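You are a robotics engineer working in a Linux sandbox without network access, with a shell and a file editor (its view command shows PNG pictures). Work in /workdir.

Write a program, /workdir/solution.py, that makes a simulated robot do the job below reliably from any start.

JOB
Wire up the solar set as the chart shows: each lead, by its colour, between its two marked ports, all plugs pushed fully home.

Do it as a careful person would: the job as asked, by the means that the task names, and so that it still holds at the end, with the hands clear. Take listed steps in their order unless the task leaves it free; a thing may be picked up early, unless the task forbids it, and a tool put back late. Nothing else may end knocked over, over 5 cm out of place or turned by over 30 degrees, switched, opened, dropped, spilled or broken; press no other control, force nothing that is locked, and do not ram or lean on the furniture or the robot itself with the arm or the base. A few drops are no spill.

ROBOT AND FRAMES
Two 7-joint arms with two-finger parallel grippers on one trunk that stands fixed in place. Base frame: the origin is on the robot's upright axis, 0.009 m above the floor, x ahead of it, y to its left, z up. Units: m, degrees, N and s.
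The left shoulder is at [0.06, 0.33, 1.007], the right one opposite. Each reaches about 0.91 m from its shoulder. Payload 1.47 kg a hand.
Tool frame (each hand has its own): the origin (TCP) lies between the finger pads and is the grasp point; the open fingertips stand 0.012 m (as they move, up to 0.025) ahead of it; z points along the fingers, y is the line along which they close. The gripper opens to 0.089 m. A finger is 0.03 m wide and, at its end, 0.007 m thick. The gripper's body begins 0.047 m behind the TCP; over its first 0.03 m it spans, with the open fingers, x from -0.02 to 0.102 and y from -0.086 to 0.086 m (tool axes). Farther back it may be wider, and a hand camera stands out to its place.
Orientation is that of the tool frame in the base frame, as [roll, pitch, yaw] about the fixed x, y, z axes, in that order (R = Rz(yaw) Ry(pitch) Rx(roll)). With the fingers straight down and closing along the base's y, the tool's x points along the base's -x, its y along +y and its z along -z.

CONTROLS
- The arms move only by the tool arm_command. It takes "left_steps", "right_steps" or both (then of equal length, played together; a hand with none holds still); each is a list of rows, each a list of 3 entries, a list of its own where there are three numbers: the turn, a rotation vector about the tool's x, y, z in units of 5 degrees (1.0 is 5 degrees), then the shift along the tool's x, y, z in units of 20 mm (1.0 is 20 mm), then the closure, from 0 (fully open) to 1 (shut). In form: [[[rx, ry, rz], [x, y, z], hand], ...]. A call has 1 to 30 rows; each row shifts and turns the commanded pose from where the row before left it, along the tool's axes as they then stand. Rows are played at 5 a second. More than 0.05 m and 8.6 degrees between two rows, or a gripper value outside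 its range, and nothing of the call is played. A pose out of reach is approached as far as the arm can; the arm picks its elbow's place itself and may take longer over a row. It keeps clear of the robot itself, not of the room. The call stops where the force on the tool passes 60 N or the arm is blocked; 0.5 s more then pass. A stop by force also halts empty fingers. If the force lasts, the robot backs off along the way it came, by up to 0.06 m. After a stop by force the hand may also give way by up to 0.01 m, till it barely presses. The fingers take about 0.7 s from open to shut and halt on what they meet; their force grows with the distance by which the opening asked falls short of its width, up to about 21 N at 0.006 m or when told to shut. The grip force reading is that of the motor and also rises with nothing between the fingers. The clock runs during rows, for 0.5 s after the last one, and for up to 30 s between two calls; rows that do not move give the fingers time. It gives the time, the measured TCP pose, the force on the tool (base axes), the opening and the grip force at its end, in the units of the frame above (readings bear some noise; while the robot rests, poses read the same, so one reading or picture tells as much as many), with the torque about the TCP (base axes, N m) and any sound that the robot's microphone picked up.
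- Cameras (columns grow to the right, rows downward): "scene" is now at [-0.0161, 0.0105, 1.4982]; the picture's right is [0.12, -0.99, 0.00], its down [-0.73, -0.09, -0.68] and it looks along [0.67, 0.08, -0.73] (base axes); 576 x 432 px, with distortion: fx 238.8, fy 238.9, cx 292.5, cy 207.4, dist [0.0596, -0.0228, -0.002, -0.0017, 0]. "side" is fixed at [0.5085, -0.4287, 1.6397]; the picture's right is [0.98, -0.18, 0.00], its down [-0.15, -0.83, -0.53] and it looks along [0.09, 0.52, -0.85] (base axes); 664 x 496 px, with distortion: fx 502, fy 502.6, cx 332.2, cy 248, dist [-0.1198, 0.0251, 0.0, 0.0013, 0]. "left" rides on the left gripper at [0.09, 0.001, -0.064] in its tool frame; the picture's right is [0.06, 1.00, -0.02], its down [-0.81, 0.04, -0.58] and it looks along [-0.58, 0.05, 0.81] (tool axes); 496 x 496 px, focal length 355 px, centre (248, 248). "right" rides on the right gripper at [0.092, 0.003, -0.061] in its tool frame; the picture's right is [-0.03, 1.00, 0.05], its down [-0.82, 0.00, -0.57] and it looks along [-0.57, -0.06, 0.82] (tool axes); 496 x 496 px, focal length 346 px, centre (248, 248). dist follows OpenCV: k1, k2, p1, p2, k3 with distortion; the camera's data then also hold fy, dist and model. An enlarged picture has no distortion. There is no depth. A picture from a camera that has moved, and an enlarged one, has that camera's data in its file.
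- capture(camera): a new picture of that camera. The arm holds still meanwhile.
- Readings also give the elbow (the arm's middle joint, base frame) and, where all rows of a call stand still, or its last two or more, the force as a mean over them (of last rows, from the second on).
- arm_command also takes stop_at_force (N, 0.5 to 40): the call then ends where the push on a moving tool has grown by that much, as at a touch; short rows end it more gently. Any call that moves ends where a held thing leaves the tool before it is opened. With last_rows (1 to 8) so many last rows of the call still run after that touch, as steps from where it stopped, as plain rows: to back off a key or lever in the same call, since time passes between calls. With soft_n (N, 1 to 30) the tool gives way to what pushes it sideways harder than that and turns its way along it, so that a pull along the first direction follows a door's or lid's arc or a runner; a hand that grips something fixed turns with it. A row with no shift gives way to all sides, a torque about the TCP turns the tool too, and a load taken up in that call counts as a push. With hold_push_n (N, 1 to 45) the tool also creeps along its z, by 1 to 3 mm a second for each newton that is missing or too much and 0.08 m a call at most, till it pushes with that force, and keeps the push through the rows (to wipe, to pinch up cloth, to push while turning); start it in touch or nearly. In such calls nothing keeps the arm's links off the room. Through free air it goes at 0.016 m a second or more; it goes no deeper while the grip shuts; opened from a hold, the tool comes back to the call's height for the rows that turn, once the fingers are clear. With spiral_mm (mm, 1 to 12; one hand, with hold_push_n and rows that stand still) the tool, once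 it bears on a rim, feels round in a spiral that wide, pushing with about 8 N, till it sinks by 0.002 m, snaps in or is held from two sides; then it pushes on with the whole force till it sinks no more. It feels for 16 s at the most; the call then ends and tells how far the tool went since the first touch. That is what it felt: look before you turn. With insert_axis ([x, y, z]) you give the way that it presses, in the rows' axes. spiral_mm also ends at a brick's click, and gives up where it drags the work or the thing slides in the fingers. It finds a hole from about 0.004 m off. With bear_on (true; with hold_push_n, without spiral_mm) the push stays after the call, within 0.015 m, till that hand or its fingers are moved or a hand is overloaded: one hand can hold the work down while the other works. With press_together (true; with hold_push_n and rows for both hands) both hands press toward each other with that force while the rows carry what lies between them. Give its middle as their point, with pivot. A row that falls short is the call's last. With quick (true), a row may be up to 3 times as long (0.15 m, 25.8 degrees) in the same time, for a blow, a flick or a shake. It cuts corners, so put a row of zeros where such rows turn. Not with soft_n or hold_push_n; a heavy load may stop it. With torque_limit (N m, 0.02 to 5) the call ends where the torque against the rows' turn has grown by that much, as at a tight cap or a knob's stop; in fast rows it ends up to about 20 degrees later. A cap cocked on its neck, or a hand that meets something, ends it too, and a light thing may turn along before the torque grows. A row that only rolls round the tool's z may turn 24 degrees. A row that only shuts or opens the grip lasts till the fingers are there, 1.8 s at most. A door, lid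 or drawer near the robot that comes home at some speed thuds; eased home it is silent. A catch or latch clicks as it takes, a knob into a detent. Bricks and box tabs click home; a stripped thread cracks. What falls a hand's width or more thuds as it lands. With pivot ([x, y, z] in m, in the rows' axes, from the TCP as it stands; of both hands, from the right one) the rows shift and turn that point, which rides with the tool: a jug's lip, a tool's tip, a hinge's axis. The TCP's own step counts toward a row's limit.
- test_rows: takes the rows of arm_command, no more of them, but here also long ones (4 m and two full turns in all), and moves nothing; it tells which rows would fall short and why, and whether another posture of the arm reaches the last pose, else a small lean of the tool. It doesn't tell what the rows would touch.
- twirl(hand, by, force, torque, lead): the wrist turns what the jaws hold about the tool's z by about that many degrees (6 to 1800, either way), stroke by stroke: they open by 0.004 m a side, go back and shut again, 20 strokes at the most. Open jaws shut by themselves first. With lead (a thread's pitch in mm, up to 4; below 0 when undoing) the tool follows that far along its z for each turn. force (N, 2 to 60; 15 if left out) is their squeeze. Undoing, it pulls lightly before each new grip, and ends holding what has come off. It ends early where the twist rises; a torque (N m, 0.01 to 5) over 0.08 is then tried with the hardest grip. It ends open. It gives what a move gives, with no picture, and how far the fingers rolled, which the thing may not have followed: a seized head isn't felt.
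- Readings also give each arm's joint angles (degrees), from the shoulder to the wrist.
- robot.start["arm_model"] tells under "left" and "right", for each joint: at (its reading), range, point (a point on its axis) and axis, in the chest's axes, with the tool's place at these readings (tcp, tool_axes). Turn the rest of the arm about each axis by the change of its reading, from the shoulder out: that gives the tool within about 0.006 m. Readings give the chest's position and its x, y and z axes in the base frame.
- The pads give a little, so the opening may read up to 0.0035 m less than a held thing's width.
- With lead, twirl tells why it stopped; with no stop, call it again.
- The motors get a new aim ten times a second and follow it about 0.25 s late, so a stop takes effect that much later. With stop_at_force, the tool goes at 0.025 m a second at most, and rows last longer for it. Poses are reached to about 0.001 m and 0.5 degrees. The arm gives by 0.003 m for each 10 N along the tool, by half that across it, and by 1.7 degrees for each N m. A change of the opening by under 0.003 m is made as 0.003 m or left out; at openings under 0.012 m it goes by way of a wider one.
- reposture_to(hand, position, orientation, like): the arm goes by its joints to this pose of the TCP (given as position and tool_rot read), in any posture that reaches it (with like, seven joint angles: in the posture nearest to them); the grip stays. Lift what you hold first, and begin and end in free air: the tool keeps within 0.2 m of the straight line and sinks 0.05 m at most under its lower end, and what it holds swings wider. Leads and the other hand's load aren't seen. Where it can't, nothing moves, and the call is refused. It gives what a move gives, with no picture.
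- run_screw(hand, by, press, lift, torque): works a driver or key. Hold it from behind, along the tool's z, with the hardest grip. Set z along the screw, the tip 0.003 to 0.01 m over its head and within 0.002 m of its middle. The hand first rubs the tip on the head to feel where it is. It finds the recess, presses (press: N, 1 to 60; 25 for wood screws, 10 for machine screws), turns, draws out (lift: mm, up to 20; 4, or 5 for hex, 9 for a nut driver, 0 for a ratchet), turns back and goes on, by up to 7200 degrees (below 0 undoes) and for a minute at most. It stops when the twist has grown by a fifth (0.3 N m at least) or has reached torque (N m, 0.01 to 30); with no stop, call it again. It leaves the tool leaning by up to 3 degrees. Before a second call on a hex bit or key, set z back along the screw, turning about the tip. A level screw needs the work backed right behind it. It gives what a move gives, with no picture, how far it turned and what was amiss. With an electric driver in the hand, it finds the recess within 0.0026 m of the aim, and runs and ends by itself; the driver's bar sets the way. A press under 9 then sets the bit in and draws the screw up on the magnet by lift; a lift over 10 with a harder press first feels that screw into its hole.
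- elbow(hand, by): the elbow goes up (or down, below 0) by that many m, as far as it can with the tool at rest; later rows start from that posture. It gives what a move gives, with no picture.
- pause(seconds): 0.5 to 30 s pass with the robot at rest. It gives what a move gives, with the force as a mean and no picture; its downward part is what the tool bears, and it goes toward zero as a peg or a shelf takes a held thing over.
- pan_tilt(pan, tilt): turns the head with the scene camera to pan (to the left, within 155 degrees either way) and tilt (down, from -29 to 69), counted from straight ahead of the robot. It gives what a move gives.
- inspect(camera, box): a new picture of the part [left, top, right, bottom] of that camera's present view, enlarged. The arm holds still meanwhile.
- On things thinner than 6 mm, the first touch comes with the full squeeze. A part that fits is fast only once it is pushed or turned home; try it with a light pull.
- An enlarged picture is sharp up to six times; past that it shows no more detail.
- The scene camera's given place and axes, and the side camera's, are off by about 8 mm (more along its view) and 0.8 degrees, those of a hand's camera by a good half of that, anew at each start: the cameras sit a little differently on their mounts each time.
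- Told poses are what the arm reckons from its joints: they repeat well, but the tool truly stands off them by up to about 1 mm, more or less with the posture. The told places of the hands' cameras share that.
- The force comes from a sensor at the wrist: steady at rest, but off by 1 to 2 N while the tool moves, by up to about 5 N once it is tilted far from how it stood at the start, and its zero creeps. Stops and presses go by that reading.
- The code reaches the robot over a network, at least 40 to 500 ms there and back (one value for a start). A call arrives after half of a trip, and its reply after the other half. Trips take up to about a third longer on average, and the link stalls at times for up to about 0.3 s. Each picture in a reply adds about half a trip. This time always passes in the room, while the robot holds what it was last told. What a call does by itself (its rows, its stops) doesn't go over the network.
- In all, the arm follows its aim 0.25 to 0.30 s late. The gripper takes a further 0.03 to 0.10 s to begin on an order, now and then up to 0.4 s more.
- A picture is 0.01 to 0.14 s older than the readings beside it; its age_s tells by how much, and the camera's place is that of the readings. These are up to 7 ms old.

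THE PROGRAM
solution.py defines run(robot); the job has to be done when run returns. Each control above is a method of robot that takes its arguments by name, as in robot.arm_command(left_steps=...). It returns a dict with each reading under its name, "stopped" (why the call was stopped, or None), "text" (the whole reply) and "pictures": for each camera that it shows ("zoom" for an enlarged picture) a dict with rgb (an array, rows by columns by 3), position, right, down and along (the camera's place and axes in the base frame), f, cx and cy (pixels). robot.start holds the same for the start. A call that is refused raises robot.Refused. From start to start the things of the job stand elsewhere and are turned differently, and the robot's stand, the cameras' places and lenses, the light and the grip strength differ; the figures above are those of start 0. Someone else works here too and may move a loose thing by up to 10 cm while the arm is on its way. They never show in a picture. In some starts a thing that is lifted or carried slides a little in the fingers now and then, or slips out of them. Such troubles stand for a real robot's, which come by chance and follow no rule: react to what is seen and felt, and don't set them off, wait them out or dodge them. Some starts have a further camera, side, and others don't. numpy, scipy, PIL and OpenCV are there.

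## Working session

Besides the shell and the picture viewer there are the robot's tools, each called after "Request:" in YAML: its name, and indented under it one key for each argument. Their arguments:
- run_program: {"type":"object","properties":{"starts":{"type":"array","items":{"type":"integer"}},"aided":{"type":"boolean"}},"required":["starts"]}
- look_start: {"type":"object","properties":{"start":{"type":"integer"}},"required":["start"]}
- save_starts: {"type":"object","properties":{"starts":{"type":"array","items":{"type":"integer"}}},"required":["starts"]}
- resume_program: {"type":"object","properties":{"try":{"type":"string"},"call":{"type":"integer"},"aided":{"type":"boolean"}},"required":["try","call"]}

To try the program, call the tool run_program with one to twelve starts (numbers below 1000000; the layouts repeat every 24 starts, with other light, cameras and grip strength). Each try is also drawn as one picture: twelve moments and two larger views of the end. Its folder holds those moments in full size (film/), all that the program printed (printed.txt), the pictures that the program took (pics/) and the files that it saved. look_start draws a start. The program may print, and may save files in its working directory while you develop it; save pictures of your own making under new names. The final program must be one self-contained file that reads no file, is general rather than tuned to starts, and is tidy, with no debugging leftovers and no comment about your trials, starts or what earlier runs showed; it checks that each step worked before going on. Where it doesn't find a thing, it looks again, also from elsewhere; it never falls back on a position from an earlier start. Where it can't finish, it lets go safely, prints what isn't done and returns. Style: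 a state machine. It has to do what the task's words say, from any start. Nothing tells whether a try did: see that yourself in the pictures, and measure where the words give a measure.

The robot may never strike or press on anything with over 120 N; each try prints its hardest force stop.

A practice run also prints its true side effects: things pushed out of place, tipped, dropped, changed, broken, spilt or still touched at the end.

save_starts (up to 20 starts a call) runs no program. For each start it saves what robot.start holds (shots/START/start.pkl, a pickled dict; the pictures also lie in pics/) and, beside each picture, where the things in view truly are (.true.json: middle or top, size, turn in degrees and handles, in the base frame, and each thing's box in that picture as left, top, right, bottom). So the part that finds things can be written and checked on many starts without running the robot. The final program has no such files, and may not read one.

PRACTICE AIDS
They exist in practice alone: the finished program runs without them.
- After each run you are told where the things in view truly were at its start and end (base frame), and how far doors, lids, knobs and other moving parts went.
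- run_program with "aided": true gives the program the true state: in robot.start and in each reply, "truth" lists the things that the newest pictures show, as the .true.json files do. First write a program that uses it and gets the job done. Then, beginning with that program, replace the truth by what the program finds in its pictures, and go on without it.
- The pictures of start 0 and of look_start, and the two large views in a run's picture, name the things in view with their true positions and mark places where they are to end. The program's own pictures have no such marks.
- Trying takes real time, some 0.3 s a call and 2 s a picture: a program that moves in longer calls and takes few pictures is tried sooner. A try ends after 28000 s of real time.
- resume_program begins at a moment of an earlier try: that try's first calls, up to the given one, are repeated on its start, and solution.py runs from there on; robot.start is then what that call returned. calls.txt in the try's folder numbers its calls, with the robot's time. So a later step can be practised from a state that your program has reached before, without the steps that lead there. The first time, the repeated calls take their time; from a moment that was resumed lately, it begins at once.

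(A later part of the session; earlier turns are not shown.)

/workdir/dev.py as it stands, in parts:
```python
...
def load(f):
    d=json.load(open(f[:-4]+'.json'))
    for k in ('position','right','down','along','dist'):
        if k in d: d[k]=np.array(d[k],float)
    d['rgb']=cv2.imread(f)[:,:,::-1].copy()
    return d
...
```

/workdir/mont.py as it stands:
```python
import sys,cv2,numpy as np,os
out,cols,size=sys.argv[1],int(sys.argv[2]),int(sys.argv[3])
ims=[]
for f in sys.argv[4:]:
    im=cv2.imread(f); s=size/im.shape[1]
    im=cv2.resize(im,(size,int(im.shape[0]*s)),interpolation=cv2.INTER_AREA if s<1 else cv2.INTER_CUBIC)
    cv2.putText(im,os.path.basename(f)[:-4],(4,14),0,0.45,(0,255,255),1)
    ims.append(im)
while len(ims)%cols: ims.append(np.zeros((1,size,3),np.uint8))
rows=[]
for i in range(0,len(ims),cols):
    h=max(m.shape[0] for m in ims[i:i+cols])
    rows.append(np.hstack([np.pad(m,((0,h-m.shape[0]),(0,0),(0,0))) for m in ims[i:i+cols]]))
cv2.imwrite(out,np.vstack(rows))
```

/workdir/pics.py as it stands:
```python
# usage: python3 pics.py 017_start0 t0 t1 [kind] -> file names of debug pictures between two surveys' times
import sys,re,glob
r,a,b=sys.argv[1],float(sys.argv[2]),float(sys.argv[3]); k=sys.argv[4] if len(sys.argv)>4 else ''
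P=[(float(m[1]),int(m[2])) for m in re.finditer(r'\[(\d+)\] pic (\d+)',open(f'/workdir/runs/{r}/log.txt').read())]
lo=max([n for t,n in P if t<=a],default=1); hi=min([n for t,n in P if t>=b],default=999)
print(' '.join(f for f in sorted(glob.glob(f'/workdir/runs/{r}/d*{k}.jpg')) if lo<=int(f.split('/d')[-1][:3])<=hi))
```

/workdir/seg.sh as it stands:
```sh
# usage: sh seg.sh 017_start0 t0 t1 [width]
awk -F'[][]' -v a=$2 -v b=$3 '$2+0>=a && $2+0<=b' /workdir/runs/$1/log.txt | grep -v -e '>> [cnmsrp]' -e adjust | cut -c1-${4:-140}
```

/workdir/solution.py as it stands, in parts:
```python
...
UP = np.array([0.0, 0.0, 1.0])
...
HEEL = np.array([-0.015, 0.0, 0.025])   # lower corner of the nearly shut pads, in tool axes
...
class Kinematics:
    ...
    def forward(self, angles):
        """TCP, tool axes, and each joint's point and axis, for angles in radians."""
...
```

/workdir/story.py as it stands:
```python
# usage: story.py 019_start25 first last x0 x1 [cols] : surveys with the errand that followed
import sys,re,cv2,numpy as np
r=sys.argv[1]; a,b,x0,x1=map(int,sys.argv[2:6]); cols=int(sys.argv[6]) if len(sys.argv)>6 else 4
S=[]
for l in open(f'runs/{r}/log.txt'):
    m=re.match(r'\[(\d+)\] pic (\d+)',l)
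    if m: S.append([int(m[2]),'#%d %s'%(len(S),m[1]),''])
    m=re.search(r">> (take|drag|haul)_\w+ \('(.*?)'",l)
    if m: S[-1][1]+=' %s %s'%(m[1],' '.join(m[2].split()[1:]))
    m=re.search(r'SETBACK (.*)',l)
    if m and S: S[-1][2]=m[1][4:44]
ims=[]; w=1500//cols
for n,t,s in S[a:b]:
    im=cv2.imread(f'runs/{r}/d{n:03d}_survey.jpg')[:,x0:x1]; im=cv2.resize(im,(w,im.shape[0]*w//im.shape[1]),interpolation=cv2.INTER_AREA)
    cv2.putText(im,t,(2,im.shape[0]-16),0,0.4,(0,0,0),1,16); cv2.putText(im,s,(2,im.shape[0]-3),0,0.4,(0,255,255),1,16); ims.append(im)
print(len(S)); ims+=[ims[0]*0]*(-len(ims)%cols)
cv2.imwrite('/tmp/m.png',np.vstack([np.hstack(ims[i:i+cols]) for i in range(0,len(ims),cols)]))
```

Request:
run_program:
  starts: [50,52,64,53,55,76]

```text
start 50: the program ran to its end; ended at 1335 s after 892 calls; force stops 0; side effects: none; picture: runs/035_start50/film.png
truly, at the start (base frame, m): yellow lead middle [0.559, 0.527, 0.737]; yellow plug middle [0.521, 0.654, 0.74], turned -7.0 degrees; yellow plug middle [0.644, 0.421, 0.74], turned -170.0 degrees; red lead middle [0.561, 0.458, 0.739]; red plug middle [0.605, 0.593, 0.74], turned -28.0 degrees; red plug middle [0.58, 0.322, 0.74], turned -146.0 degrees; blue lead middle [0.555, 0.147, 0.736]; blue plug middle [0.496, 0.402, 0.74], turned -26.0 degrees; blue plug middle [0.607, -0.122, 0.74], turned -173.0 degrees; green lead middle [0.637, 0.0, 0.737]; green plug middle [0.632, 0.194, 0.74], turned 16.0 degrees; green plug middle [0.691, -0.181, 0.74], turned -144.0 degrees; black lead middle [0.639, 0.095, 0.74]; black plug middle [0.69, 0.22, 0.738], turned -12.0 degrees; black plug middle [0.689, -0.008, 0.739], turned -116.0 degrees
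truly, at the end (base frame, m): yellow lead middle [0.555, 0.523, 0.76]; yellow plug middle [0.606, 0.615, 0.773], turned -76.0 degrees; yellow plug middle [0.635, 0.477, 0.773], turned -77.0 degrees; red lead middle [0.585, 0.359, 0.762]; red plug middle [0.648, 0.421, 0.773], turned 150.0 degrees; red plug middle [0.67, 0.328, 0.773], turned -77.0 degrees; blue lead middle [0.626, 0.055, 0.749]; blue plug middle [0.681, 0.279, 0.773], turned -77.0 degrees; blue plug middle [0.77, -0.122, 0.773], turned -77.0 degrees; green lead middle [0.639, 0.09, 0.753]; green plug middle [0.692, 0.229, 0.773], turned -76.0 degrees; green plug middle [0.746, -0.014, 0.773], turned -78.0 degrees; black lead middle [0.636, 0.11, 0.761]; black plug middle [0.703, 0.18, 0.773], turned -76.0 degrees; black plug middle [0.722, 0.082, 0.772], turned -76.0 degrees

start 52: the program ran to its end; ended at 1515 s after 952 calls; force stops 0; side effects: none; picture: runs/035_start52/film.png
truly, at the start (base frame, m): yellow lead middle [0.652, 0.193, 0.743]; yellow plug middle [0.679, 0.334, 0.746], turned 5.0 degrees; yellow plug middle [0.625, 0.049, 0.746], turned 173.0 degrees; red lead middle [0.677, 0.038, 0.743]; red plug middle [0.676, 0.182, 0.746], turned 14.0 degrees; red plug middle [0.651, -0.104, 0.746], turned 156.0 degrees; blue lead middle [0.527, 0.01, 0.743]; blue plug middle [0.591, 0.262, 0.746], turned -66.0 degrees; blue plug middle [0.524, -0.256, 0.746], turned -137.0 degrees; green lead middle [0.562, -0.242, 0.743]; green plug middle [0.563, -0.043, 0.746], turned 1.0 degrees; green plug middle [0.528, -0.438, 0.746], turned 175.0 degrees; black lead middle [0.625, -0.33, 0.743]; black plug middle [0.673, -0.189, 0.745], turned -17.0 degrees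; black plug middle [0.579, -0.471, 0.745], turned 172.0 degrees
truly, at the end (base frame, m): yellow lead middle [0.656, 0.216, 0.768]; yellow plug middle [0.738, 0.277, 0.78], turned -98.0 degrees; yellow plug middle [0.718, 0.138, 0.78], turned -98.0 degrees; red lead middle [0.63, 0.055, 0.764]; red plug middle [0.709, 0.08, 0.779], turned -98.0 degrees; red plug middle [0.696, -0.013, 0.78], turned -98.0 degrees; blue lead middle [0.57, -0.232, 0.763]; blue plug middle [0.688, -0.063, 0.779], turned 176.0 degrees; blue plug middle [0.63, -0.469, 0.779], turned -100.0 degrees; green lead middle [0.581, -0.225, 0.759]; green plug middle [0.682, -0.114, 0.78], turned -98.0 degrees; green plug middle [0.646, -0.361, 0.78], turned -98.0 degrees; black lead middle [0.59, -0.191, 0.77]; black plug middle [0.674, -0.165, 0.78], turned -98.0 degrees; black plug middle [0.657, -0.26, 0.78], turned -102.0 degrees

start 64: the program ran to its end; ended at 1809 s after 1320 calls; force stops 2, the hardest at 86 N; side effects: none; picture: runs/035_start64/film.png
truly, at the start (base frame, m): yellow lead middle [0.684, 0.125, 0.741]; yellow plug middle [0.699, 0.27, 0.744], turned -6.0 degrees; yellow plug middle [0.669, -0.02, 0.744], turned 174.0 degrees; red lead middle [0.584, 0.082, 0.743]; red plug middle [0.656, 0.191, 0.744], turned -50.0 degrees; red plug middle [0.578, -0.055, 0.744], turned -169.0 degrees; blue lead middle [0.615, -0.01, 0.741]; blue plug middle [0.555, 0.262, 0.744], turned 29.0 degrees; blue plug middle [0.592, -0.285, 0.744], turned 161.0 degrees; green lead middle [0.529, -0.308, 0.741]; green plug middle [0.575, -0.113, 0.744], turned -13.0 degrees; green plug middle [0.483, -0.503, 0.744], turned 167.0 degrees; black lead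 middle [0.637, -0.259, 0.741]; black plug middle [0.657, -0.112, 0.742], turned -15.0 degrees; black plug middle [0.618, -0.401, 0.743], turned 143.0 degrees
truly, at the end (base frame, m): yellow lead middle [0.633, 0.213, 0.77]; yellow plug middle [0.713, 0.273, 0.777], turned -95.0 degrees; yellow plug middle [0.698, 0.133, 0.778], turned -96.0 degrees; red lead middle [0.617, 0.054, 0.766]; red plug middle [0.692, 0.076, 0.776], turned -98.0 degrees; red plug middle [0.684, -0.019, 0.777], turned -97.0 degrees; blue lead middle [0.589, -0.274, 0.756]; blue plug middle [0.678, -0.07, 0.777], turned -95.0 degrees; blue plug middle [0.637, -0.478, 0.777], turned -96.0 degrees; green lead middle [0.575, -0.252, 0.77]; green plug middle [0.671, -0.121, 0.777], turned -92.0 degrees; green plug middle [0.647, -0.369, 0.776], turned -94.0 degrees; black lead middle [0.581, -0.222, 0.766]; black plug middle [0.668, -0.171, 0.777], turned -95.0 degrees; black plug middle [0.652, -0.268, 0.78], turned -96.0 degrees

start 53: the program ran to its end; ended at 1280 s after 906 calls; force stops 0; side effects: none; picture: runs/035_start53/film.png
truly, at the start (base frame, m): yellow lead middle [0.745, -0.105, 0.737]; yellow plug middle [0.852, -0.007, 0.738], turned -48.0 degrees; yellow plug middle [0.643, -0.207, 0.739], turned 136.0 degrees; red lead middle [0.702, -0.158, 0.738]; red plug middle [0.765, -0.03, 0.738], turned -21.0 degrees; red plug middle [0.641, -0.286, 0.738], turned 143.0 degrees; blue lead middle [0.602, -0.326, 0.735]; blue plug middle [0.678, -0.073, 0.738], turned -36.0 degrees; blue plug middle [0.493, -0.57, 0.738], turned 132.0 degrees; green lead middle [0.403, -0.485, 0.735]; green plug middle [0.553, -0.367, 0.738], turned -61.0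 degrees; green plug middle [0.34, -0.659, 0.738], turned 178.0 degrees; black lead middle [0.405, -0.564, 0.735]; black plug middle [0.485, -0.455, 0.736], turned -51.0 degrees; black plug middle [0.437, -0.682, 0.737], turned -139.0 degrees
truly, at the end (base frame, m): yellow lead middle [0.736, -0.111, 0.76]; yellow plug middle [0.837, -0.093, 0.769], turned -125.0 degrees; yellow plug middle [0.754, -0.208, 0.769], turned -125.0 degrees; red lead middle [0.636, -0.249, 0.759]; red plug middle [0.722, -0.254, 0.769], turned -125.0 degrees; red plug middle [0.667, -0.337, 0.769], turned -125.0 degrees; blue lead middle [0.465, -0.479, 0.746]; blue plug middle [0.639, -0.377, 0.769], turned -125.0 degrees; blue plug middle [0.404, -0.711, 0.77], turned -126.0 degrees; green lead middle [0.472, -0.472, 0.749]; green plug middle [0.612, -0.417, 0.769], turned -125.0 degrees; green plug middle [0.467, -0.621, 0.769], turned -125.0 degrees; black lead middle [0.484, -0.452, 0.762]; black plug middle [0.584, -0.456, 0.769], turned -125.0 degrees; black plug middle [0.517, -0.534, 0.775], turned -125.0 degrees

start 55: the program ran to its end; ended at 1081 s after 942 calls; force stops 0; side effects: none; picture: runs/035_start55/film.png
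truly, at the start (base frame, m): yellow lead middle [0.676, 0.2, 0.749]; yellow plug middle [0.684, 0.336, 0.751], turned -30.0 degrees; yellow plug middle [0.662, 0.072, 0.751], turned 132.0 degrees; red lead middle [0.645, 0.322, 0.748]; red plug middle [0.638, 0.467, 0.751], turned 3.0 degrees; red plug middle [0.652, 0.176, 0.751], turned -177.0 degrees; blue lead middle [0.559, 0.031, 0.748]; blue plug middle [0.612, 0.309, 0.751], turned -14.0 degrees; blue plug middle [0.524, -0.249, 0.751], turned -175.0 degrees; green lead middle [0.612, -0.129, 0.748]; green plug middle [0.636, 0.046, 0.751], turned -61.0 degrees; green plug middle [0.589, -0.325, 0.751], turned 169.0 degrees; black lead middle [0.623, -0.242, 0.75]; black plug middle [0.681, -0.109, 0.75], turned -39.0 degrees; black plug middle [0.628, -0.384, 0.75], turned -165.0 degrees
truly, at the end (base frame, m): yellow lead middle [0.619, 0.339, 0.777]; yellow plug middle [0.691, 0.411, 0.784], turned -89.0 degrees; yellow plug middle [0.691, 0.27, 0.784], turned -90.0 degrees; red lead middle [0.615, 0.169, 0.777]; red plug middle [0.691, 0.213, 0.784], turned -89.0 degrees; red plug middle [0.693, 0.116, 0.784], turned -89.0 degrees; blue lead middle [0.593, -0.138, 0.76]; blue plug middle [0.694, 0.066, 0.784], turned -90.0 degrees; blue plug middle [0.697, -0.343, 0.784], turned -90.0 degrees; green lead middle [0.613, -0.117, 0.764]; green plug middle [0.694, 0.016, 0.784], turned -89.0 degrees; green plug middle [0.696, -0.233, 0.784], turned -90.0 degrees; black lead middle [0.616, -0.087, 0.772]; black plug middle [0.695, -0.033, 0.783], turned -90.0 degrees; black plug middle [0.694, -0.134, 0.782], turned -89.0 degrees

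start 76: the program ran to its end; ended at 1606 s after 1358 calls; force stops 0; side effects: none; picture: runs/035_start76/film.png
truly, at the start (base frame, m): yellow lead middle [0.641, 0.202, 0.743]; yellow plug middle [0.678, 0.337, 0.746], turned 6.0 degrees; yellow plug middle [0.63, 0.061, 0.746], turned -165.0 degrees; red lead middle [0.684, 0.038, 0.743]; red plug middle [0.674, 0.18, 0.746], turned 15.0 degrees; red plug middle [0.653, -0.095, 0.746], turned 140.0 degrees; blue lead middle [0.525, 0.01, 0.742]; blue plug middle [0.589, 0.254, 0.746], turned -75.0 degrees; blue plug middle [0.525, -0.252, 0.746], turned -131.0 degrees; green lead middle [0.567, -0.223, 0.743]; green plug middle [0.566, -0.035, 0.746], turned 13.0 degrees; green plug middle [0.536, -0.407, 0.746], turned -155.0 degrees; black lead middle [0.622, -0.331, 0.743]; black plug middle [0.67, -0.2, 0.745], turned 0.0 degrees; black plug middle [0.586, -0.454, 0.745], turned -159.0 degrees
truly, at the end (base frame, m): yellow lead middle [0.656, 0.214, 0.768]; yellow plug middle [0.738, 0.277, 0.78], turned -98.0 degrees; yellow plug middle [0.718, 0.138, 0.78], turned -98.0 degrees; red lead middle [0.627, 0.047, 0.767]; red plug middle [0.709, 0.08, 0.781], turned -98.0 degrees; red plug middle [0.696, -0.013, 0.78], turned -97.0 degrees; blue lead middle [0.558, -0.247, 0.755]; blue plug middle [0.689, -0.064, 0.78], turned -98.0 degrees; blue plug middle [0.631, -0.47, 0.78], turned -98.0 degrees; green lead middle [0.583, -0.224, 0.758]; green plug middle [0.682, -0.114, 0.78], turned -98.0 degrees; green plug middle [0.646, -0.361, 0.78], turned -98.0 degrees; black lead middle [0.575, -0.213, 0.76]; black plug middle [0.652, -0.169, 0.749], turned -100.0 degrees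; black plug middle [0.657, -0.263, 0.781], turned -95.0 degrees
Not done: the black lead is not home in HOUSE BATTERY USB.
```

```bash
cd /workdir && python3 tale.py 035 | cut -c1-1100; python3 exp/tries.py 035 | head -24; grep -h "limit\|STOP" runs/035_start64/log.txt | cut -c1-260 | head; du -sh runs/035_start64
```

```text
50: 0dusb.bla 1dbat.red 2dsol.yel 3Tout 4Tusb 5Trad 6Tlam 7Tlan 8Tfan 9Tfan2 10Tsol 11Tcha 12Tbat!room 13dbat.red 14dbat.red 15Tbat
52: 0dbat.P 1drad.bla 2Tout 3Tsol 4Tcha 5Trad 6Tusb 7Tlam 8Tlan 9Tfan2 10Hfan 11Tfan!room 12dfan.blu 13Tfan rim 14Tbat!room 15dbat.red 16Tbat
53: 0dsol.P 1drad.bla 2Tusb 3dfan2.blu 4dfan2.blu 5Trad!room 6Tbat 7Tcha 8Trad!room 9drad.bla 10Trad 11Tlam 12Tlan 13Tfan 14Tfan2 15Tout 16dsol.yel 17Tsol
55: 0dsol.P 1Tsol 2Tout 3dbat.P 4Tusb 5Trad!room 6drad.bla 7Trad!room 8drad.P 9Trad 10Tlam 11Tlan 12Tfan2 13Tfan 14Tcha 15Tbat!room 16dbat.red 17Tbat
64: 0drad.bla 1dout.yel 2Tbat 3Tout 4Tcha 5Tsol 6Trad rim {m} rim 7Trad!sit 8Tusb!room 9dusb.P 10Tusb 11Trad!room 12drad.P 13Trad rim!sit 14Trad!sit 15Trad!sit 16Trad 17Tlam 18Tlan 19Tfan 20Tfan2!room 21dfan2.gre!along 22dfan2.P!along {m} 23dfan2.P 24dfan2.P 25dfan2.P 26Tfan2
76: 0dbat.P 1dusb.bla 2Tout 3Tsol 4Tcha 5Tbat!room 6Trad 7Tusb!gone 8Tusb!gone 9Tusb!gone 10Tusb!gone 11Tbat!room 12dusb!gone 13dbat.red 14Tbat rim PRESS PRESS 15dusb!lost 16dusb!gone 17Tlan 18Tlam 19dfan2.P 20Tfan2 21Tfan 22dusb.P 23Tusb!width 24Tusb!width 25Tusb!width 26Tusb!width 27Tusb!width 28dusb.bla 29Tusb!width 30Tusb!width 31Tusb!width 32Tusb!width 33Tusb!width
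61 57
52  BATTERY FAN l 0.75 -23 [0.12, 0.26, -0.0368] 8.6 * [21.0, 1.9, 2.6]
64  RADIO POWER r 0.61 11 [0.04, -0.64, 0.15] -4.0 -0.9 [26.0, 2.6, -2.3]
64  RADIO POWER r 0.61 11 [0.12, -0.14, -14.7323] 9.1 [24.0, -0.6, 0.5]
76 LLER BATTERY l 0.71 -13 [0.0, 0.36, -0.0009] -3.2 [27.0, 3.1, -2.6]
0.50 3 3
0.55 3 3
0.60 20 22
0.65 17 17
0.70 9 10
0.75 4 5
0.80 1 1
0.85 0 0
CABIN FAN POWER 6 6 0.34
CAMP LANTERN POWER 6 6 0.16
CHARGE CONTROLLER BATTERY 5 6 0.05
CHARGE CONTROLLER SOLAR 6 6 0.02
HOUSE BATTERY CHARGE 6 6 -0.11
HOUSE BATTERY FAN 5 6 0.19
HOUSE BATTERY LAMP 6 6 -0.45
HOUSE BATTERY USB 5 5 0.1
SOLAR PANEL OUT 6 6 0.0
WEATHER RADIO POWER 6 8 -0.12
[624] STOP {} [ 0.6424 -0.2529  0.8008] [-2.9 -0.9 -0.1] stopped in row 2 (right hand): the arm was blocked (hand on something 
[1415] STOP {'stop_at_force': 7} [ 0.5453 -0.3191  0.7827] [ 3.5 -2.  -0.2] stopped in row 3 (right hand): the force on the tool changed by as muc
[1456] STOP {'stop_at_force': 7} [ 0.5249 -0.2398  0.7854] [ 3.3 -2.3  0.8] stopped in row 7 (right hand): the force on the tool changed by as muc
[1463] STOP {'stop_at_force': 9} [ 0.5207 -0.2426  0.821 ] [ 5.2  0.3 -1. ] stopped in row 2 (right hand): the force on the tool changed by as muc
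[1467] STOP {'stop_at_force': 9} [ 0.5167 -0.2361  0.8079] [ 8.1 -2.6 -1.2] stopped in row 1 (right hand): the force on the tool changed by as muc
[1469] STOP {'stop_at_force': 9} [ 0.518  -0.2411  0.8072] [ 8.  -0.6 -0.7] stopped in row 1 (right hand): the force on the tool changed by as muc
[1474] MSG right ['stopped in row 9 (right hand): the force on the tool passed its limit at 78 N (the readings are from after the stop); the commanded pose is now the measured one'] [ 0.5352 -0.243   0.8859] [ 15.8  -0.2 -12.3] 0.026
[1474] STOP {} [ 0.5352 -0.243   0.8859] [ 15.8  -0.2 -12.3] stopped in row 9 (right hand): the force on the tool passed its limit 
[1476] MSG right ['stopped (right hand): the force on the tool passed its limit at 86 N (the readings are from after the stop); the commanded pose is now the measured one'] [ 0.5556 -0.2479  0.9272] [-0.3  1.  -1.7] 0.0223
107M	runs/035_start64
```

```bash
cd /workdir && grep RADPOW runs/035_start64/steps.txt | cut -c1-520; grep CONBAT runs/035_start76/steps.txt | cut -c1-520; sh seg.sh 035_start64 560 640 | cut -c1-170 | head -24; sh seg.sh 035_start64 1395 1480 | grep -v STOP | cut -c1-170; grep "bad width\|hold" runs/035_start76/log.txt | tail -12 | tr '\n' ';'; python3 mont.py /tmp/m.png 5 300 $(python3 pics.py 035_start64 1385 1560 near) $(python3 pics.py 035_start76 540 640 near) $(python3 pics.py 035_start76 1150 1300 near)
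```

```text
[574] RADPOW c: 6.7/4N(0.7,-0.5|1,-0) 7.0/7N(0.6,-1.0|1,-0) 6.7/8N(0.4,-1.0|-1,1) 6.8/12N(0.5,-1.8|-1,1) 6.5/14N(0.4,-2.3|-1,1) 5.2/17N(0.7,-3.1|-1,2) 3.4/17N(0.4,-3.0|-2,4) -0.2/18N(0.2,-2.3|-2,2) -2.1/18N(0.3,-1.6|-3,3) -4.1/19N(0.3,-0.9|-4,2) -4.0/26N(0.2,-1.1|-3,2)
[600] RADPOW c: 4.6/-0N(-0.5,-0.4|0,-0) 2.5/-0N(-0.6,-0.4|0,-0) 0.2/0N(-0.8,-0.2|0,-0) -0.9/2N(-0.7,-0.6|0,-0) -0.9/7N(-0.5,-0.4|2,-0) -0.8/10N(-0.5,-0.7|1,-2) -0.9/12N(-0.4,-0.5|2,-0) -0.9/17N(-0.2,-1.1|2,-1) -1.0/21N(-0.3,-1.0|2,0) -1.0/26N(-0.3,-1.0|2,-0) -1.0/30N(-0.3,-0.9|2,-1) -1.0/33N(-0.3,-1.0|1,-1) -1.1/37N(-0.2,-1.0|1,-1) -1.0/36N(-0.3,-1.0|0,0) -0.9/37N(-0.2,-1.3|1,-1) -0.9/38N(-0.2,-1.2|-0,-2) -0.9/39N(-0.2,-1.2|-1,-3) -1.0/39N(-0.2,-1.1|-1,-3) -0.9/3N(-0.2,-1.4|1,-1)
[946] RADPOW c: 9.3/9N(0.2,-0.2|1,-2) 9.6/11N(-0.2,-0.6|0,-2) 9.3/14N(-0.2,-0.3|1,-2) 9.2/18N(0.0,-0.4|-1,-2) 9.1/24N(-0.2,-0.2|1,-0)
[1122] RADPOW c: 6.4/3N(0.4,-0.6|0,-1) 6.0/5N(0.4,-0.7|1,-1) 5.4/9N(0.4,-0.6|2,-2) 5.2/10N(0.2,-0.3|1,0) 4.2/12N(-0.0,-0.4|1,1) 3.5/14N(0.3,-0.4|2,1) 0.3/11N(-0.0,-0.7|1,5)*
[633] CONBAT d: 8.0/3N(-0.5,0.2|1,0) 7.6/6N(-0.7,0.2|-0,-1) 7.5/10N(-0.8,0.4|-1,-2) 7.6/12N(-0.8,0.3|-2,-0) 7.1/17N(-1.0,0.4|-3,-1) 1.6/13N(-0.4,4.3|-3,-0) 1.2/17N(-0.7,4.8|-2,0) 1.0/22N(-0.5,5.0|-3,-1) -3.1/21N(-0.2,6.3|-2,3) -3.2/27N(-0.1,6.4|-3,3)
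[669] CONBAT d: 3.7/11N(0.0,0.0|-2,-4) 3.7/14N(0.0,0.0|-2,-4) 3.5/19N(0.0,-0.2|-2,-3) 2.9/20N(-0.2,-0.4|-0,-0) 0.8/22N(0.2,-0.5|0,0) -1.4/22N(-0.1,-0.7|1,3) -4.0/22N(0.2,-0.4|2,4)
[703] CONBAT d: 4.2/9N(0.0,0.0|-0,-1) 3.8/11N(0.4,-0.1|0,1) 3.2/13N(0.2,0.1|0,1) 2.0/15N(0.3,0.4|0,2) 0.7/18N(0.7,0.6|1,2)*
[561] hold 1.05 0.0136 0.3 0
[561] width 0.0136 0.0132 0.0288 1.0 [ 0.7 -0.4  0. ] 0.0 0.0 False
[571] hold -0.45 0.0136 0.15 0
[571] >> line_up 
[571] aside usb_c 0.04 -0.64 0.15
[589] push [-25.4   5.1  -2.3] []
[591] pushed -4.018 []
[592] hold -10.95 0.0136 0.2866 0
[597] hold 7.65 0.0136 -14.8406 0
[624] MSG right ['stopped in row 2 (right hand): the arm was blocked (hand on something outside); the commanded pose is now the measured one
[624] STOP {} [ 0.6424 -0.2529  0.8008] [-2.9 -0.9 -0.1] stopped in row 2 (right hand): the arm was blocked (hand on something 
[624] push [-2.8 -0.5  0.7] []
[625] pushed -0.9173 []
[626] hold 12.9 0.0136 -7.4747 0
[639] gap WEATHER RADIO POWER False 144.0 6.4965 False
[1399] drag green False False [-0.2216  0.1182  0.0147] [-0.2262  0.1529  0.0147] turn 0 skew 0 tilt 20 crowd 0
[1410] touch 0.174 0.7385 [ 0.3 -0.6  0.7] True
[1412] drag width 0.0028 [ 1.3 -1.2  0.4]
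[1415] SETBACK the green lead did not come along
[1429] pic 55
[1429] choose [('blue', 'POWER', 'r', 'P', -1.8), ('blue', 'POWER', 'r', 'blu', -0.6), ('blue', 'POWER', 'r', 'blu', -0.4), ('blue', 'POWER'
[1429] >> drag_lead ('CABIN FAN POWER', 'right')
[1439] drag blue True False [-0.198   0.1071  0.006 ] [-0.138   0.1564  0.006 ] turn 35 skew 0 tilt 40 crowd 4
[1449] touch 0.3362 0.7386 [-0.3 -0.9  0.4] True
[1451] drag width 0.0129 [-0.8 -0.8  0.4]
[1456] SETBACK the blue lead did not come along
[1474] MSG right ['stopped in row 9 (right hand): the force on the tool passed its limit at 78 N (the readings are from after the stop); the
[1476] MSG right ['stopped (right hand): the force on the tool passed its limit at 86 N (the readings are from after the stop); the commande
[1478] pic 57
[1478] choose [('blue', 'POWER', 'r', 'P', -1.6), ('blue', 'POWER', 'r', 'blu', -1.0), ('blue', 'POWER', 'r', 'blu', -0.7), ('blue', 'POWER'
[1478] >> drag_lead ('CABIN FAN POWER', 'right')
[1036] hold 1.05 0.0128 -0.15 0;[1045] hold 0.3 0.0128 -0.301 0;[1126] bad width 0.0088;[1164] bad width 0.0088;[1199] bad width 0.0088;[1236] bad width 0.0088;[1274] bad width 0.0088;[1343] bad width 0.0088;[1380] bad width 0.0088;[1416] bad width 0.0088;[1452] bad width 0.0088;[1485] bad width 0.0088;
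```

View /tmp/m.png

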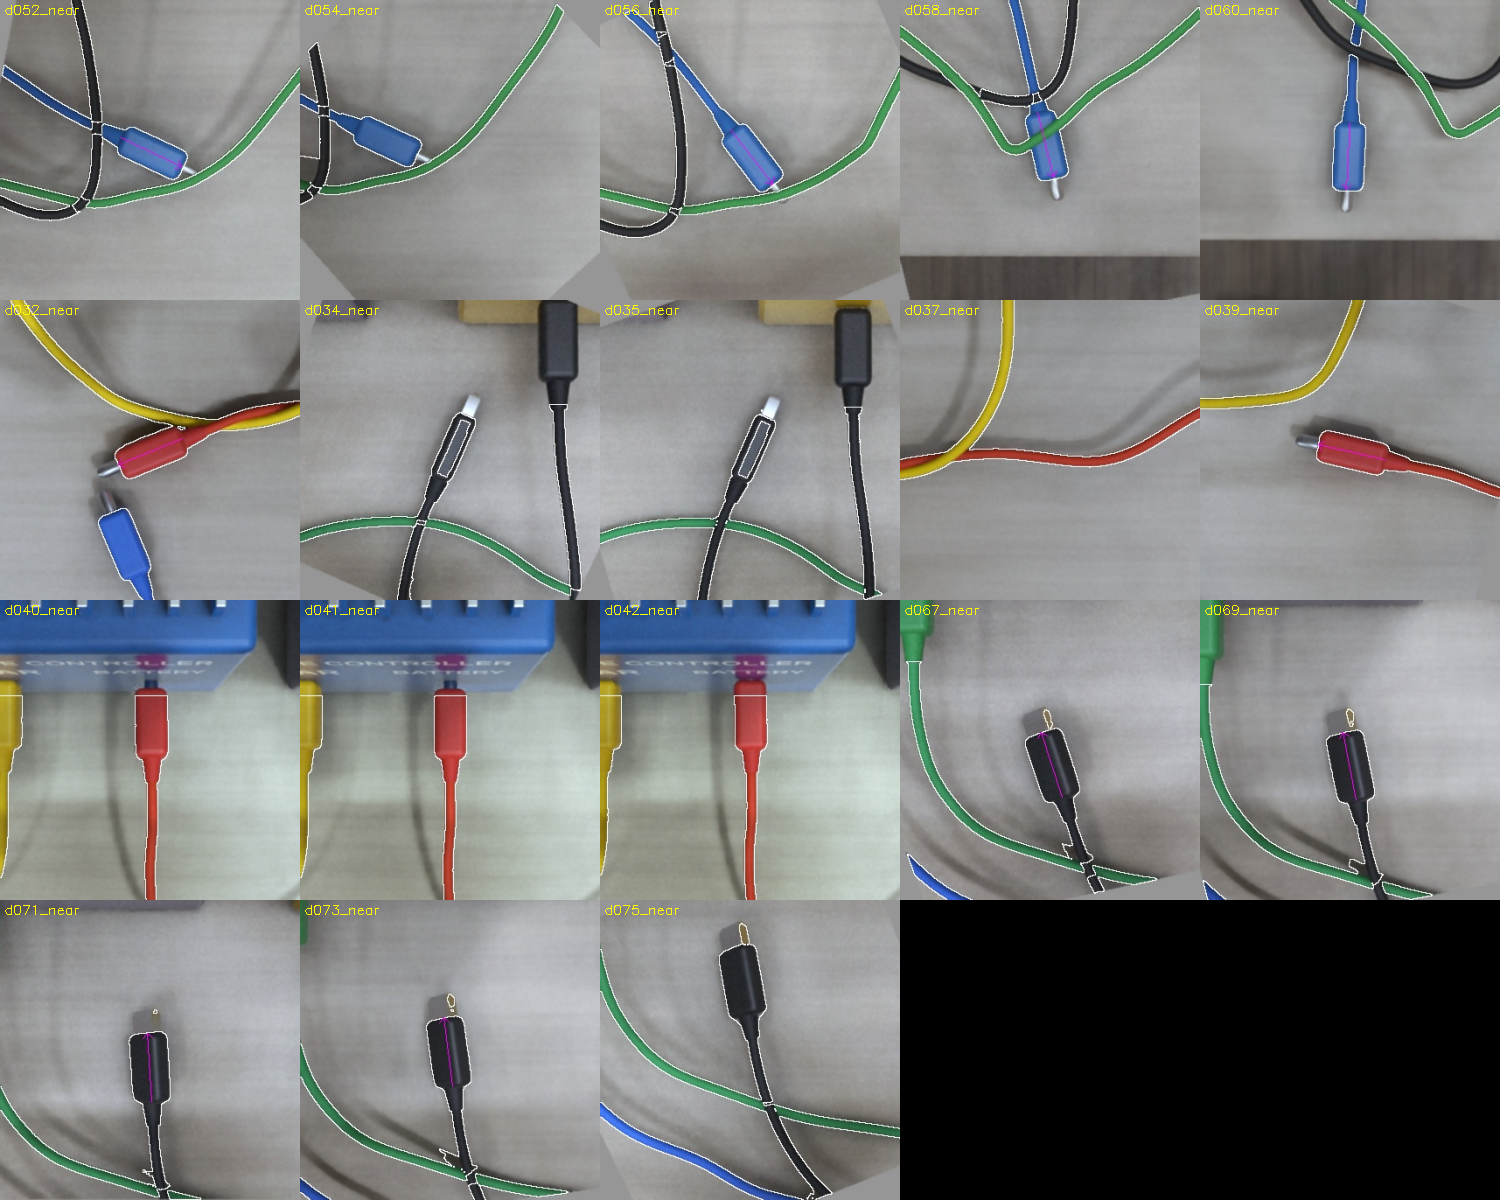

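```bash
cd /workdir && sh seg.sh 035_start76 1080 1175 | cut -c1-200; grep -c "tip over" runs/035_start76/log.txt; python3 story.py 035_start76 5 9 450 1000 2 ; cp /tmp/m.png /tmp/a.png;  python3 story.py 035_start76 21 25 450 1000 2; python3 - <<'E'
import cv2,numpy as np
cv2.imwrite('/tmp/m.png',np.vstack([cv2.imread('/tmp/a.png'),cv2.imread('/tmp/m.png')]))
import glob,pickle
from solution import *
st=pickle.load(open('shots/0/start.pkl','rb')); K=[Kinematics(st,'right'),Kinematics(st,'left')]
np.set_printoptions(precision=2,suppress=True)
for r in [[x] for x in sorted(glob.glob('runs/035*'))]+[sorted(glob.glob('runs/035*'))]:
    D=np.vstack([np.loadtxt(x+'/give.txt') for x in r]); A=[];b=[];Bs=[];R=[]
    for row in D:
        k=K[int(row[0])]; d,f,g,p,q=row[1:4],row[4:7],row[7:10],row[10:13],row[13:]
        if f@d<5: continue
        tcp,ax,pts,h=k.forward(q); tip=tcp+ax@HEEL+d*0.03+UP*0.005
        B=np.array([d,np.cross(UP,d),UP])
        A.append(B@(np.cross(h,tcp-pts).T*(np.cross(h,tip-pts)@f))); b.append(B@g*1000)
    A=np.array(A);b=np.array(b); from scipy.optimize import nnls
    c=nnls(A.reshape(-1,7),b.ravel())[0]; print(len(b),c,(A@c-b).std(0),b.std(0),b.mean(0))
E
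```

```text
[1088] touch 0.087 0.7407 [-0.2  0.4  0.3] True
[1090] drag width 0.0088 [0.  0.4 0.2]
[1094] >> leave_lead 
[1105] pic 64
[1105] choose [('black', 'USB', 'l', 'T', -1.6), ('black', 'USB', 'r', 'T', -2.0)]
[1105] >> take_plug ('HOUSE BATTERY USB', 'right')
[1124] touch 0.0876 0.7407 [ 0.6 -0.1  0.3] True
[1126] bad width 0.0088
[1126] SETBACK the fingers are not shut on the black plug alone
[1127] tip over [ 0.5835 -0.1975  0.7843]
[1146] pic 66
[1146] choose [('black', 'USB', 'l', 'T', -1.6), ('black', 'USB', 'r', 'T', -2.0)]
[1146] >> take_plug ('HOUSE BATTERY USB', 'right')
[1162] touch 0.0753 0.7407 [0.5 0.1 0. ] True
[1164] bad width 0.0088
[1164] SETBACK the fingers are not shut on the black plug alone
[1165] tip over [ 0.5952 -0.1333  0.7843]
10
36
36
18 [0.78 0.   1.15 1.82 0.   1.97 0.  ] [0.38 0.72 0.53] [1.4  1.52 1.35] [3.38 0.76 1.07]
50 [2.57 0.   0.13 2.57 3.89 0.   0.  ] [1.7  1.09 1.48] [6.7  3.45 4.22] [7.62 1.32 5.28]
60 [0.94 0.   1.34 1.84 0.   2.91 0.  ] [0.74 0.72 0.65] [3.17 2.7  1.69] [ 6.75 -2.3   1.41]
60 [     0.67      0.        1.58      2.17      2.18      1.38 501318.96] [0.7  0.77 0.78] [2.11 2.25 1.88] [ 6.17 -0.12  3.53]
88 [     0.        0.        1.9       2.09      0.        3.73 376683.22] [1.8  0.93 1.15] [6.22 3.45 3.41] [ 8.69 -0.33  4.09]
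64 [1.4  0.   0.87 2.14 3.27 1.66 0.  ] [0.87 1.07 0.74] [2.93 1.77 2.47] [6.1  0.72 3.17]
340 [    0.76     0.       1.7      2.22     0.       1.84 31184.58] [1.48 0.95 1.05] [4.76 3.01 3.1 ] [ 6.98 -0.14  3.36]
```

View /tmp/m.png

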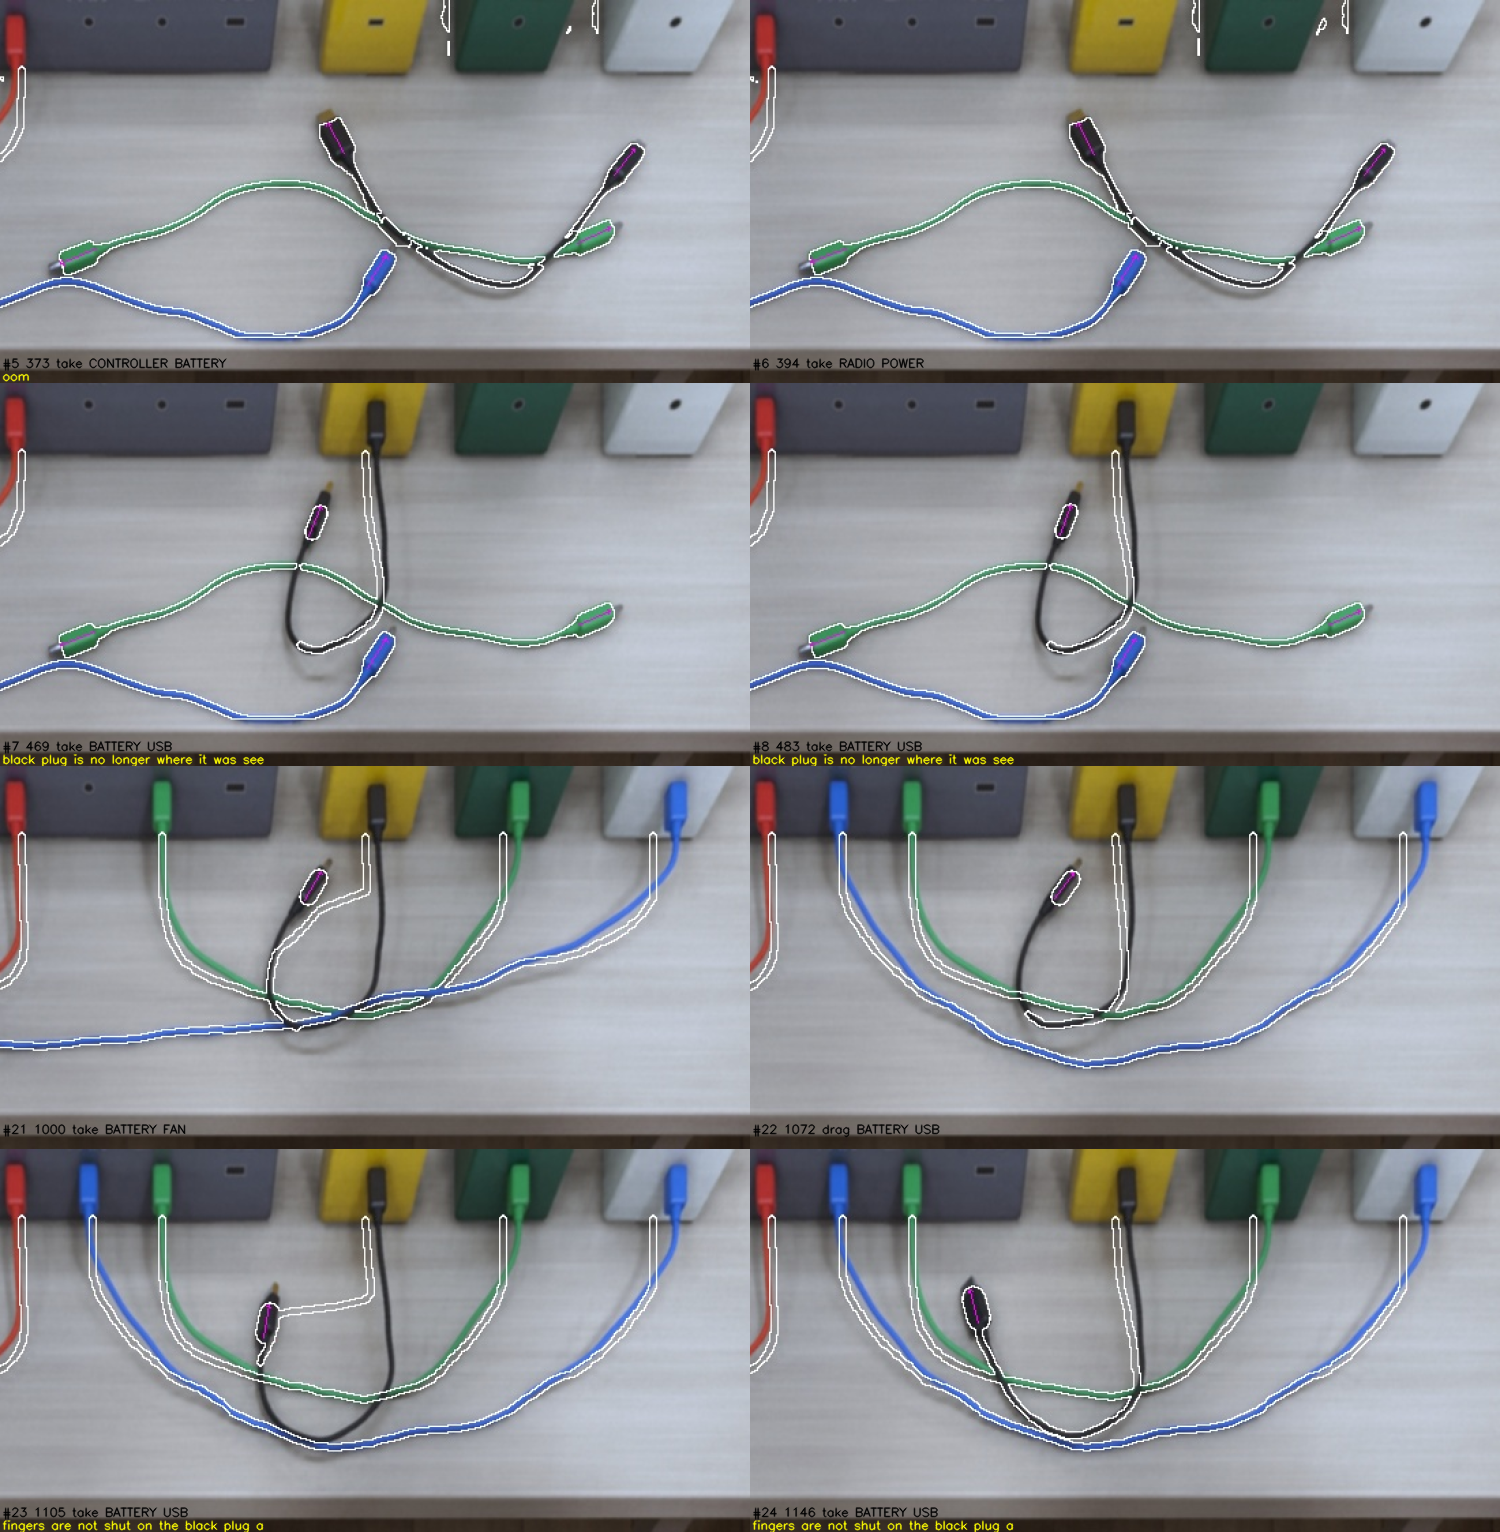

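```bash
cd /workdir && cat > exp/entry.py <<'E'
import re,glob,sys,numpy as np
R={'d':[],'a':[],'c':[]}; tip={'d':8.7,'a':8.5,'c':6.5}
for r in sorted(sum([glob.glob('runs/%s_*'%k) for k in sys.argv[1:]],[])):
    for l in open(r+'/steps.txt'):
        m=re.match(r'\[(\d+)\] (\w+) (\w):(.*)',l)
        if not m or '*' not in l: continue
        P=np.array(re.findall(r'(\S+)/(\S+)N\((\S+?),(\S+?)\|(\S+?),(\S+?)\)',m[4]),float)
        Q=P[(P[:,0]<tip[m[3]]-1.7)&(P[:,0]>tip[m[3]]-4.5)]
        if len(Q): R[m[3]].append([*Q[0,1:],*P[-1]])
np.set_printoptions(precision=1,suppress=True)
for k,v in R.items(): print(k,len(v),np.mean(v,0),np.std(v,0))
E
python3 exp/entry.py 035; sed -n 2,7p runs/035_start76/steps.txt | cut -c1-330
```

```text
d 45 [ 4.6 -0.  -0.3  0.1  0.1  0.4 10.6 -0.1 -0.2 -0.1  2.1] [1.7 0.3 0.5 0.8 1.1 0.6 3.7 0.3 0.6 1.7 1.8]
a 5 [ 5.2  0.   0.   0.4 -0.8  0.9  9.6  0.   0.2  0.   1.6] [1.  0.2 0.3 0.5 0.7 0.6 1.6 0.3 0.2 1.7 0.5]
c 6 [ 8.5 -0.  -0.1 -0.2  0.7  0.4  9.2 -0.2 -0.1 -0.3  2.5] [3.1 0.2 0.6 0.9 1.7 0.5 2.5 0.2 0.4 0.7 2.4]
[222] PANOUT d: 7.8/3N(0.4,0.2|-0,-0) 6.4/5N(0.1,-0.1|0,-1) 5.8/7N(0.1,-0.2|0,-2) 4.6/9N(-0.2,-0.1|0,-2) 4.2/11N(0.6,0.1|-0,-1) 2.5/10N(-0.1,-0.2|-0,1) 0.2/10N(0.1,-0.3|-0,2)*
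[283] CONSOL d: 7.8/2N(0.0,-0.1|-0,0) 6.9/5N(-0.0,-0.2|1,-0) 5.5/6N(-0.1,0.2|1,1) 5.1/8N(0.2,0.0|0,0) 4.4/10N(-0.2,0.4|1,0) 3.0/10N(0.3,0.2|1,2) 0.5/10N(-0.0,0.2|1,1)*
[349] BATCHA d: 7.9/3N(-0.9,-0.6|0,-0) 7.8/7N(-0.8,-0.4|-0,-1) 7.7/10N(-1.1,-0.3|-1,-1) 7.9/14N(-0.9,-0.5|-1,-1) 3.4/11N(-0.2,0.5|-0,1) 1.8/11N(0.1,0.6|0,3) 0.2/11N(0.1,0.8|0,3)*
[446] RADPOW c: 6.2/3N(0.8,0.2|0,-0) 6.0/7N(0.5,0.1|2,-2) 5.4/8N(0.3,0.2|1,0) 4.4/9N(0.2,0.1|-1,1) 4.0/11N(0.2,-0.1|-0,0) 0.7/9N(-0.0,0.1|-1,2)*
[633] CONBAT d: 8.0/3N(-0.5,0.2|1,0) 7.6/6N(-0.7,0.2|-0,-1) 7.5/10N(-0.8,0.4|-1,-2) 7.6/12N(-0.8,0.3|-2,-0) 7.1/17N(-1.0,0.4|-3,-1) 1.6/13N(-0.4,4.3|-3,-0) 1.2/17N(-0.7,4.8|-2,0) 1.0/22N(-0.5,5.0|-3,-1) -3.1/21N(-0.2,6.3|-2,3) -3.2/27N(-0.1,6.4|-3,3)
[669] CONBAT d: 3.7/11N(0.0,0.0|-2,-4) 3.7/14N(0.0,0.0|-2,-4) 3.5/19N(0.0,-0.2|-2,-3) 2.9/20N(-0.2,-0.4|-0,-0) 0.8/22N(0.2,-0.5|0,0) -1.4/22N(-0.1,-0.7|1,3) -4.0/22N(0.2,-0.4|2,4)
```

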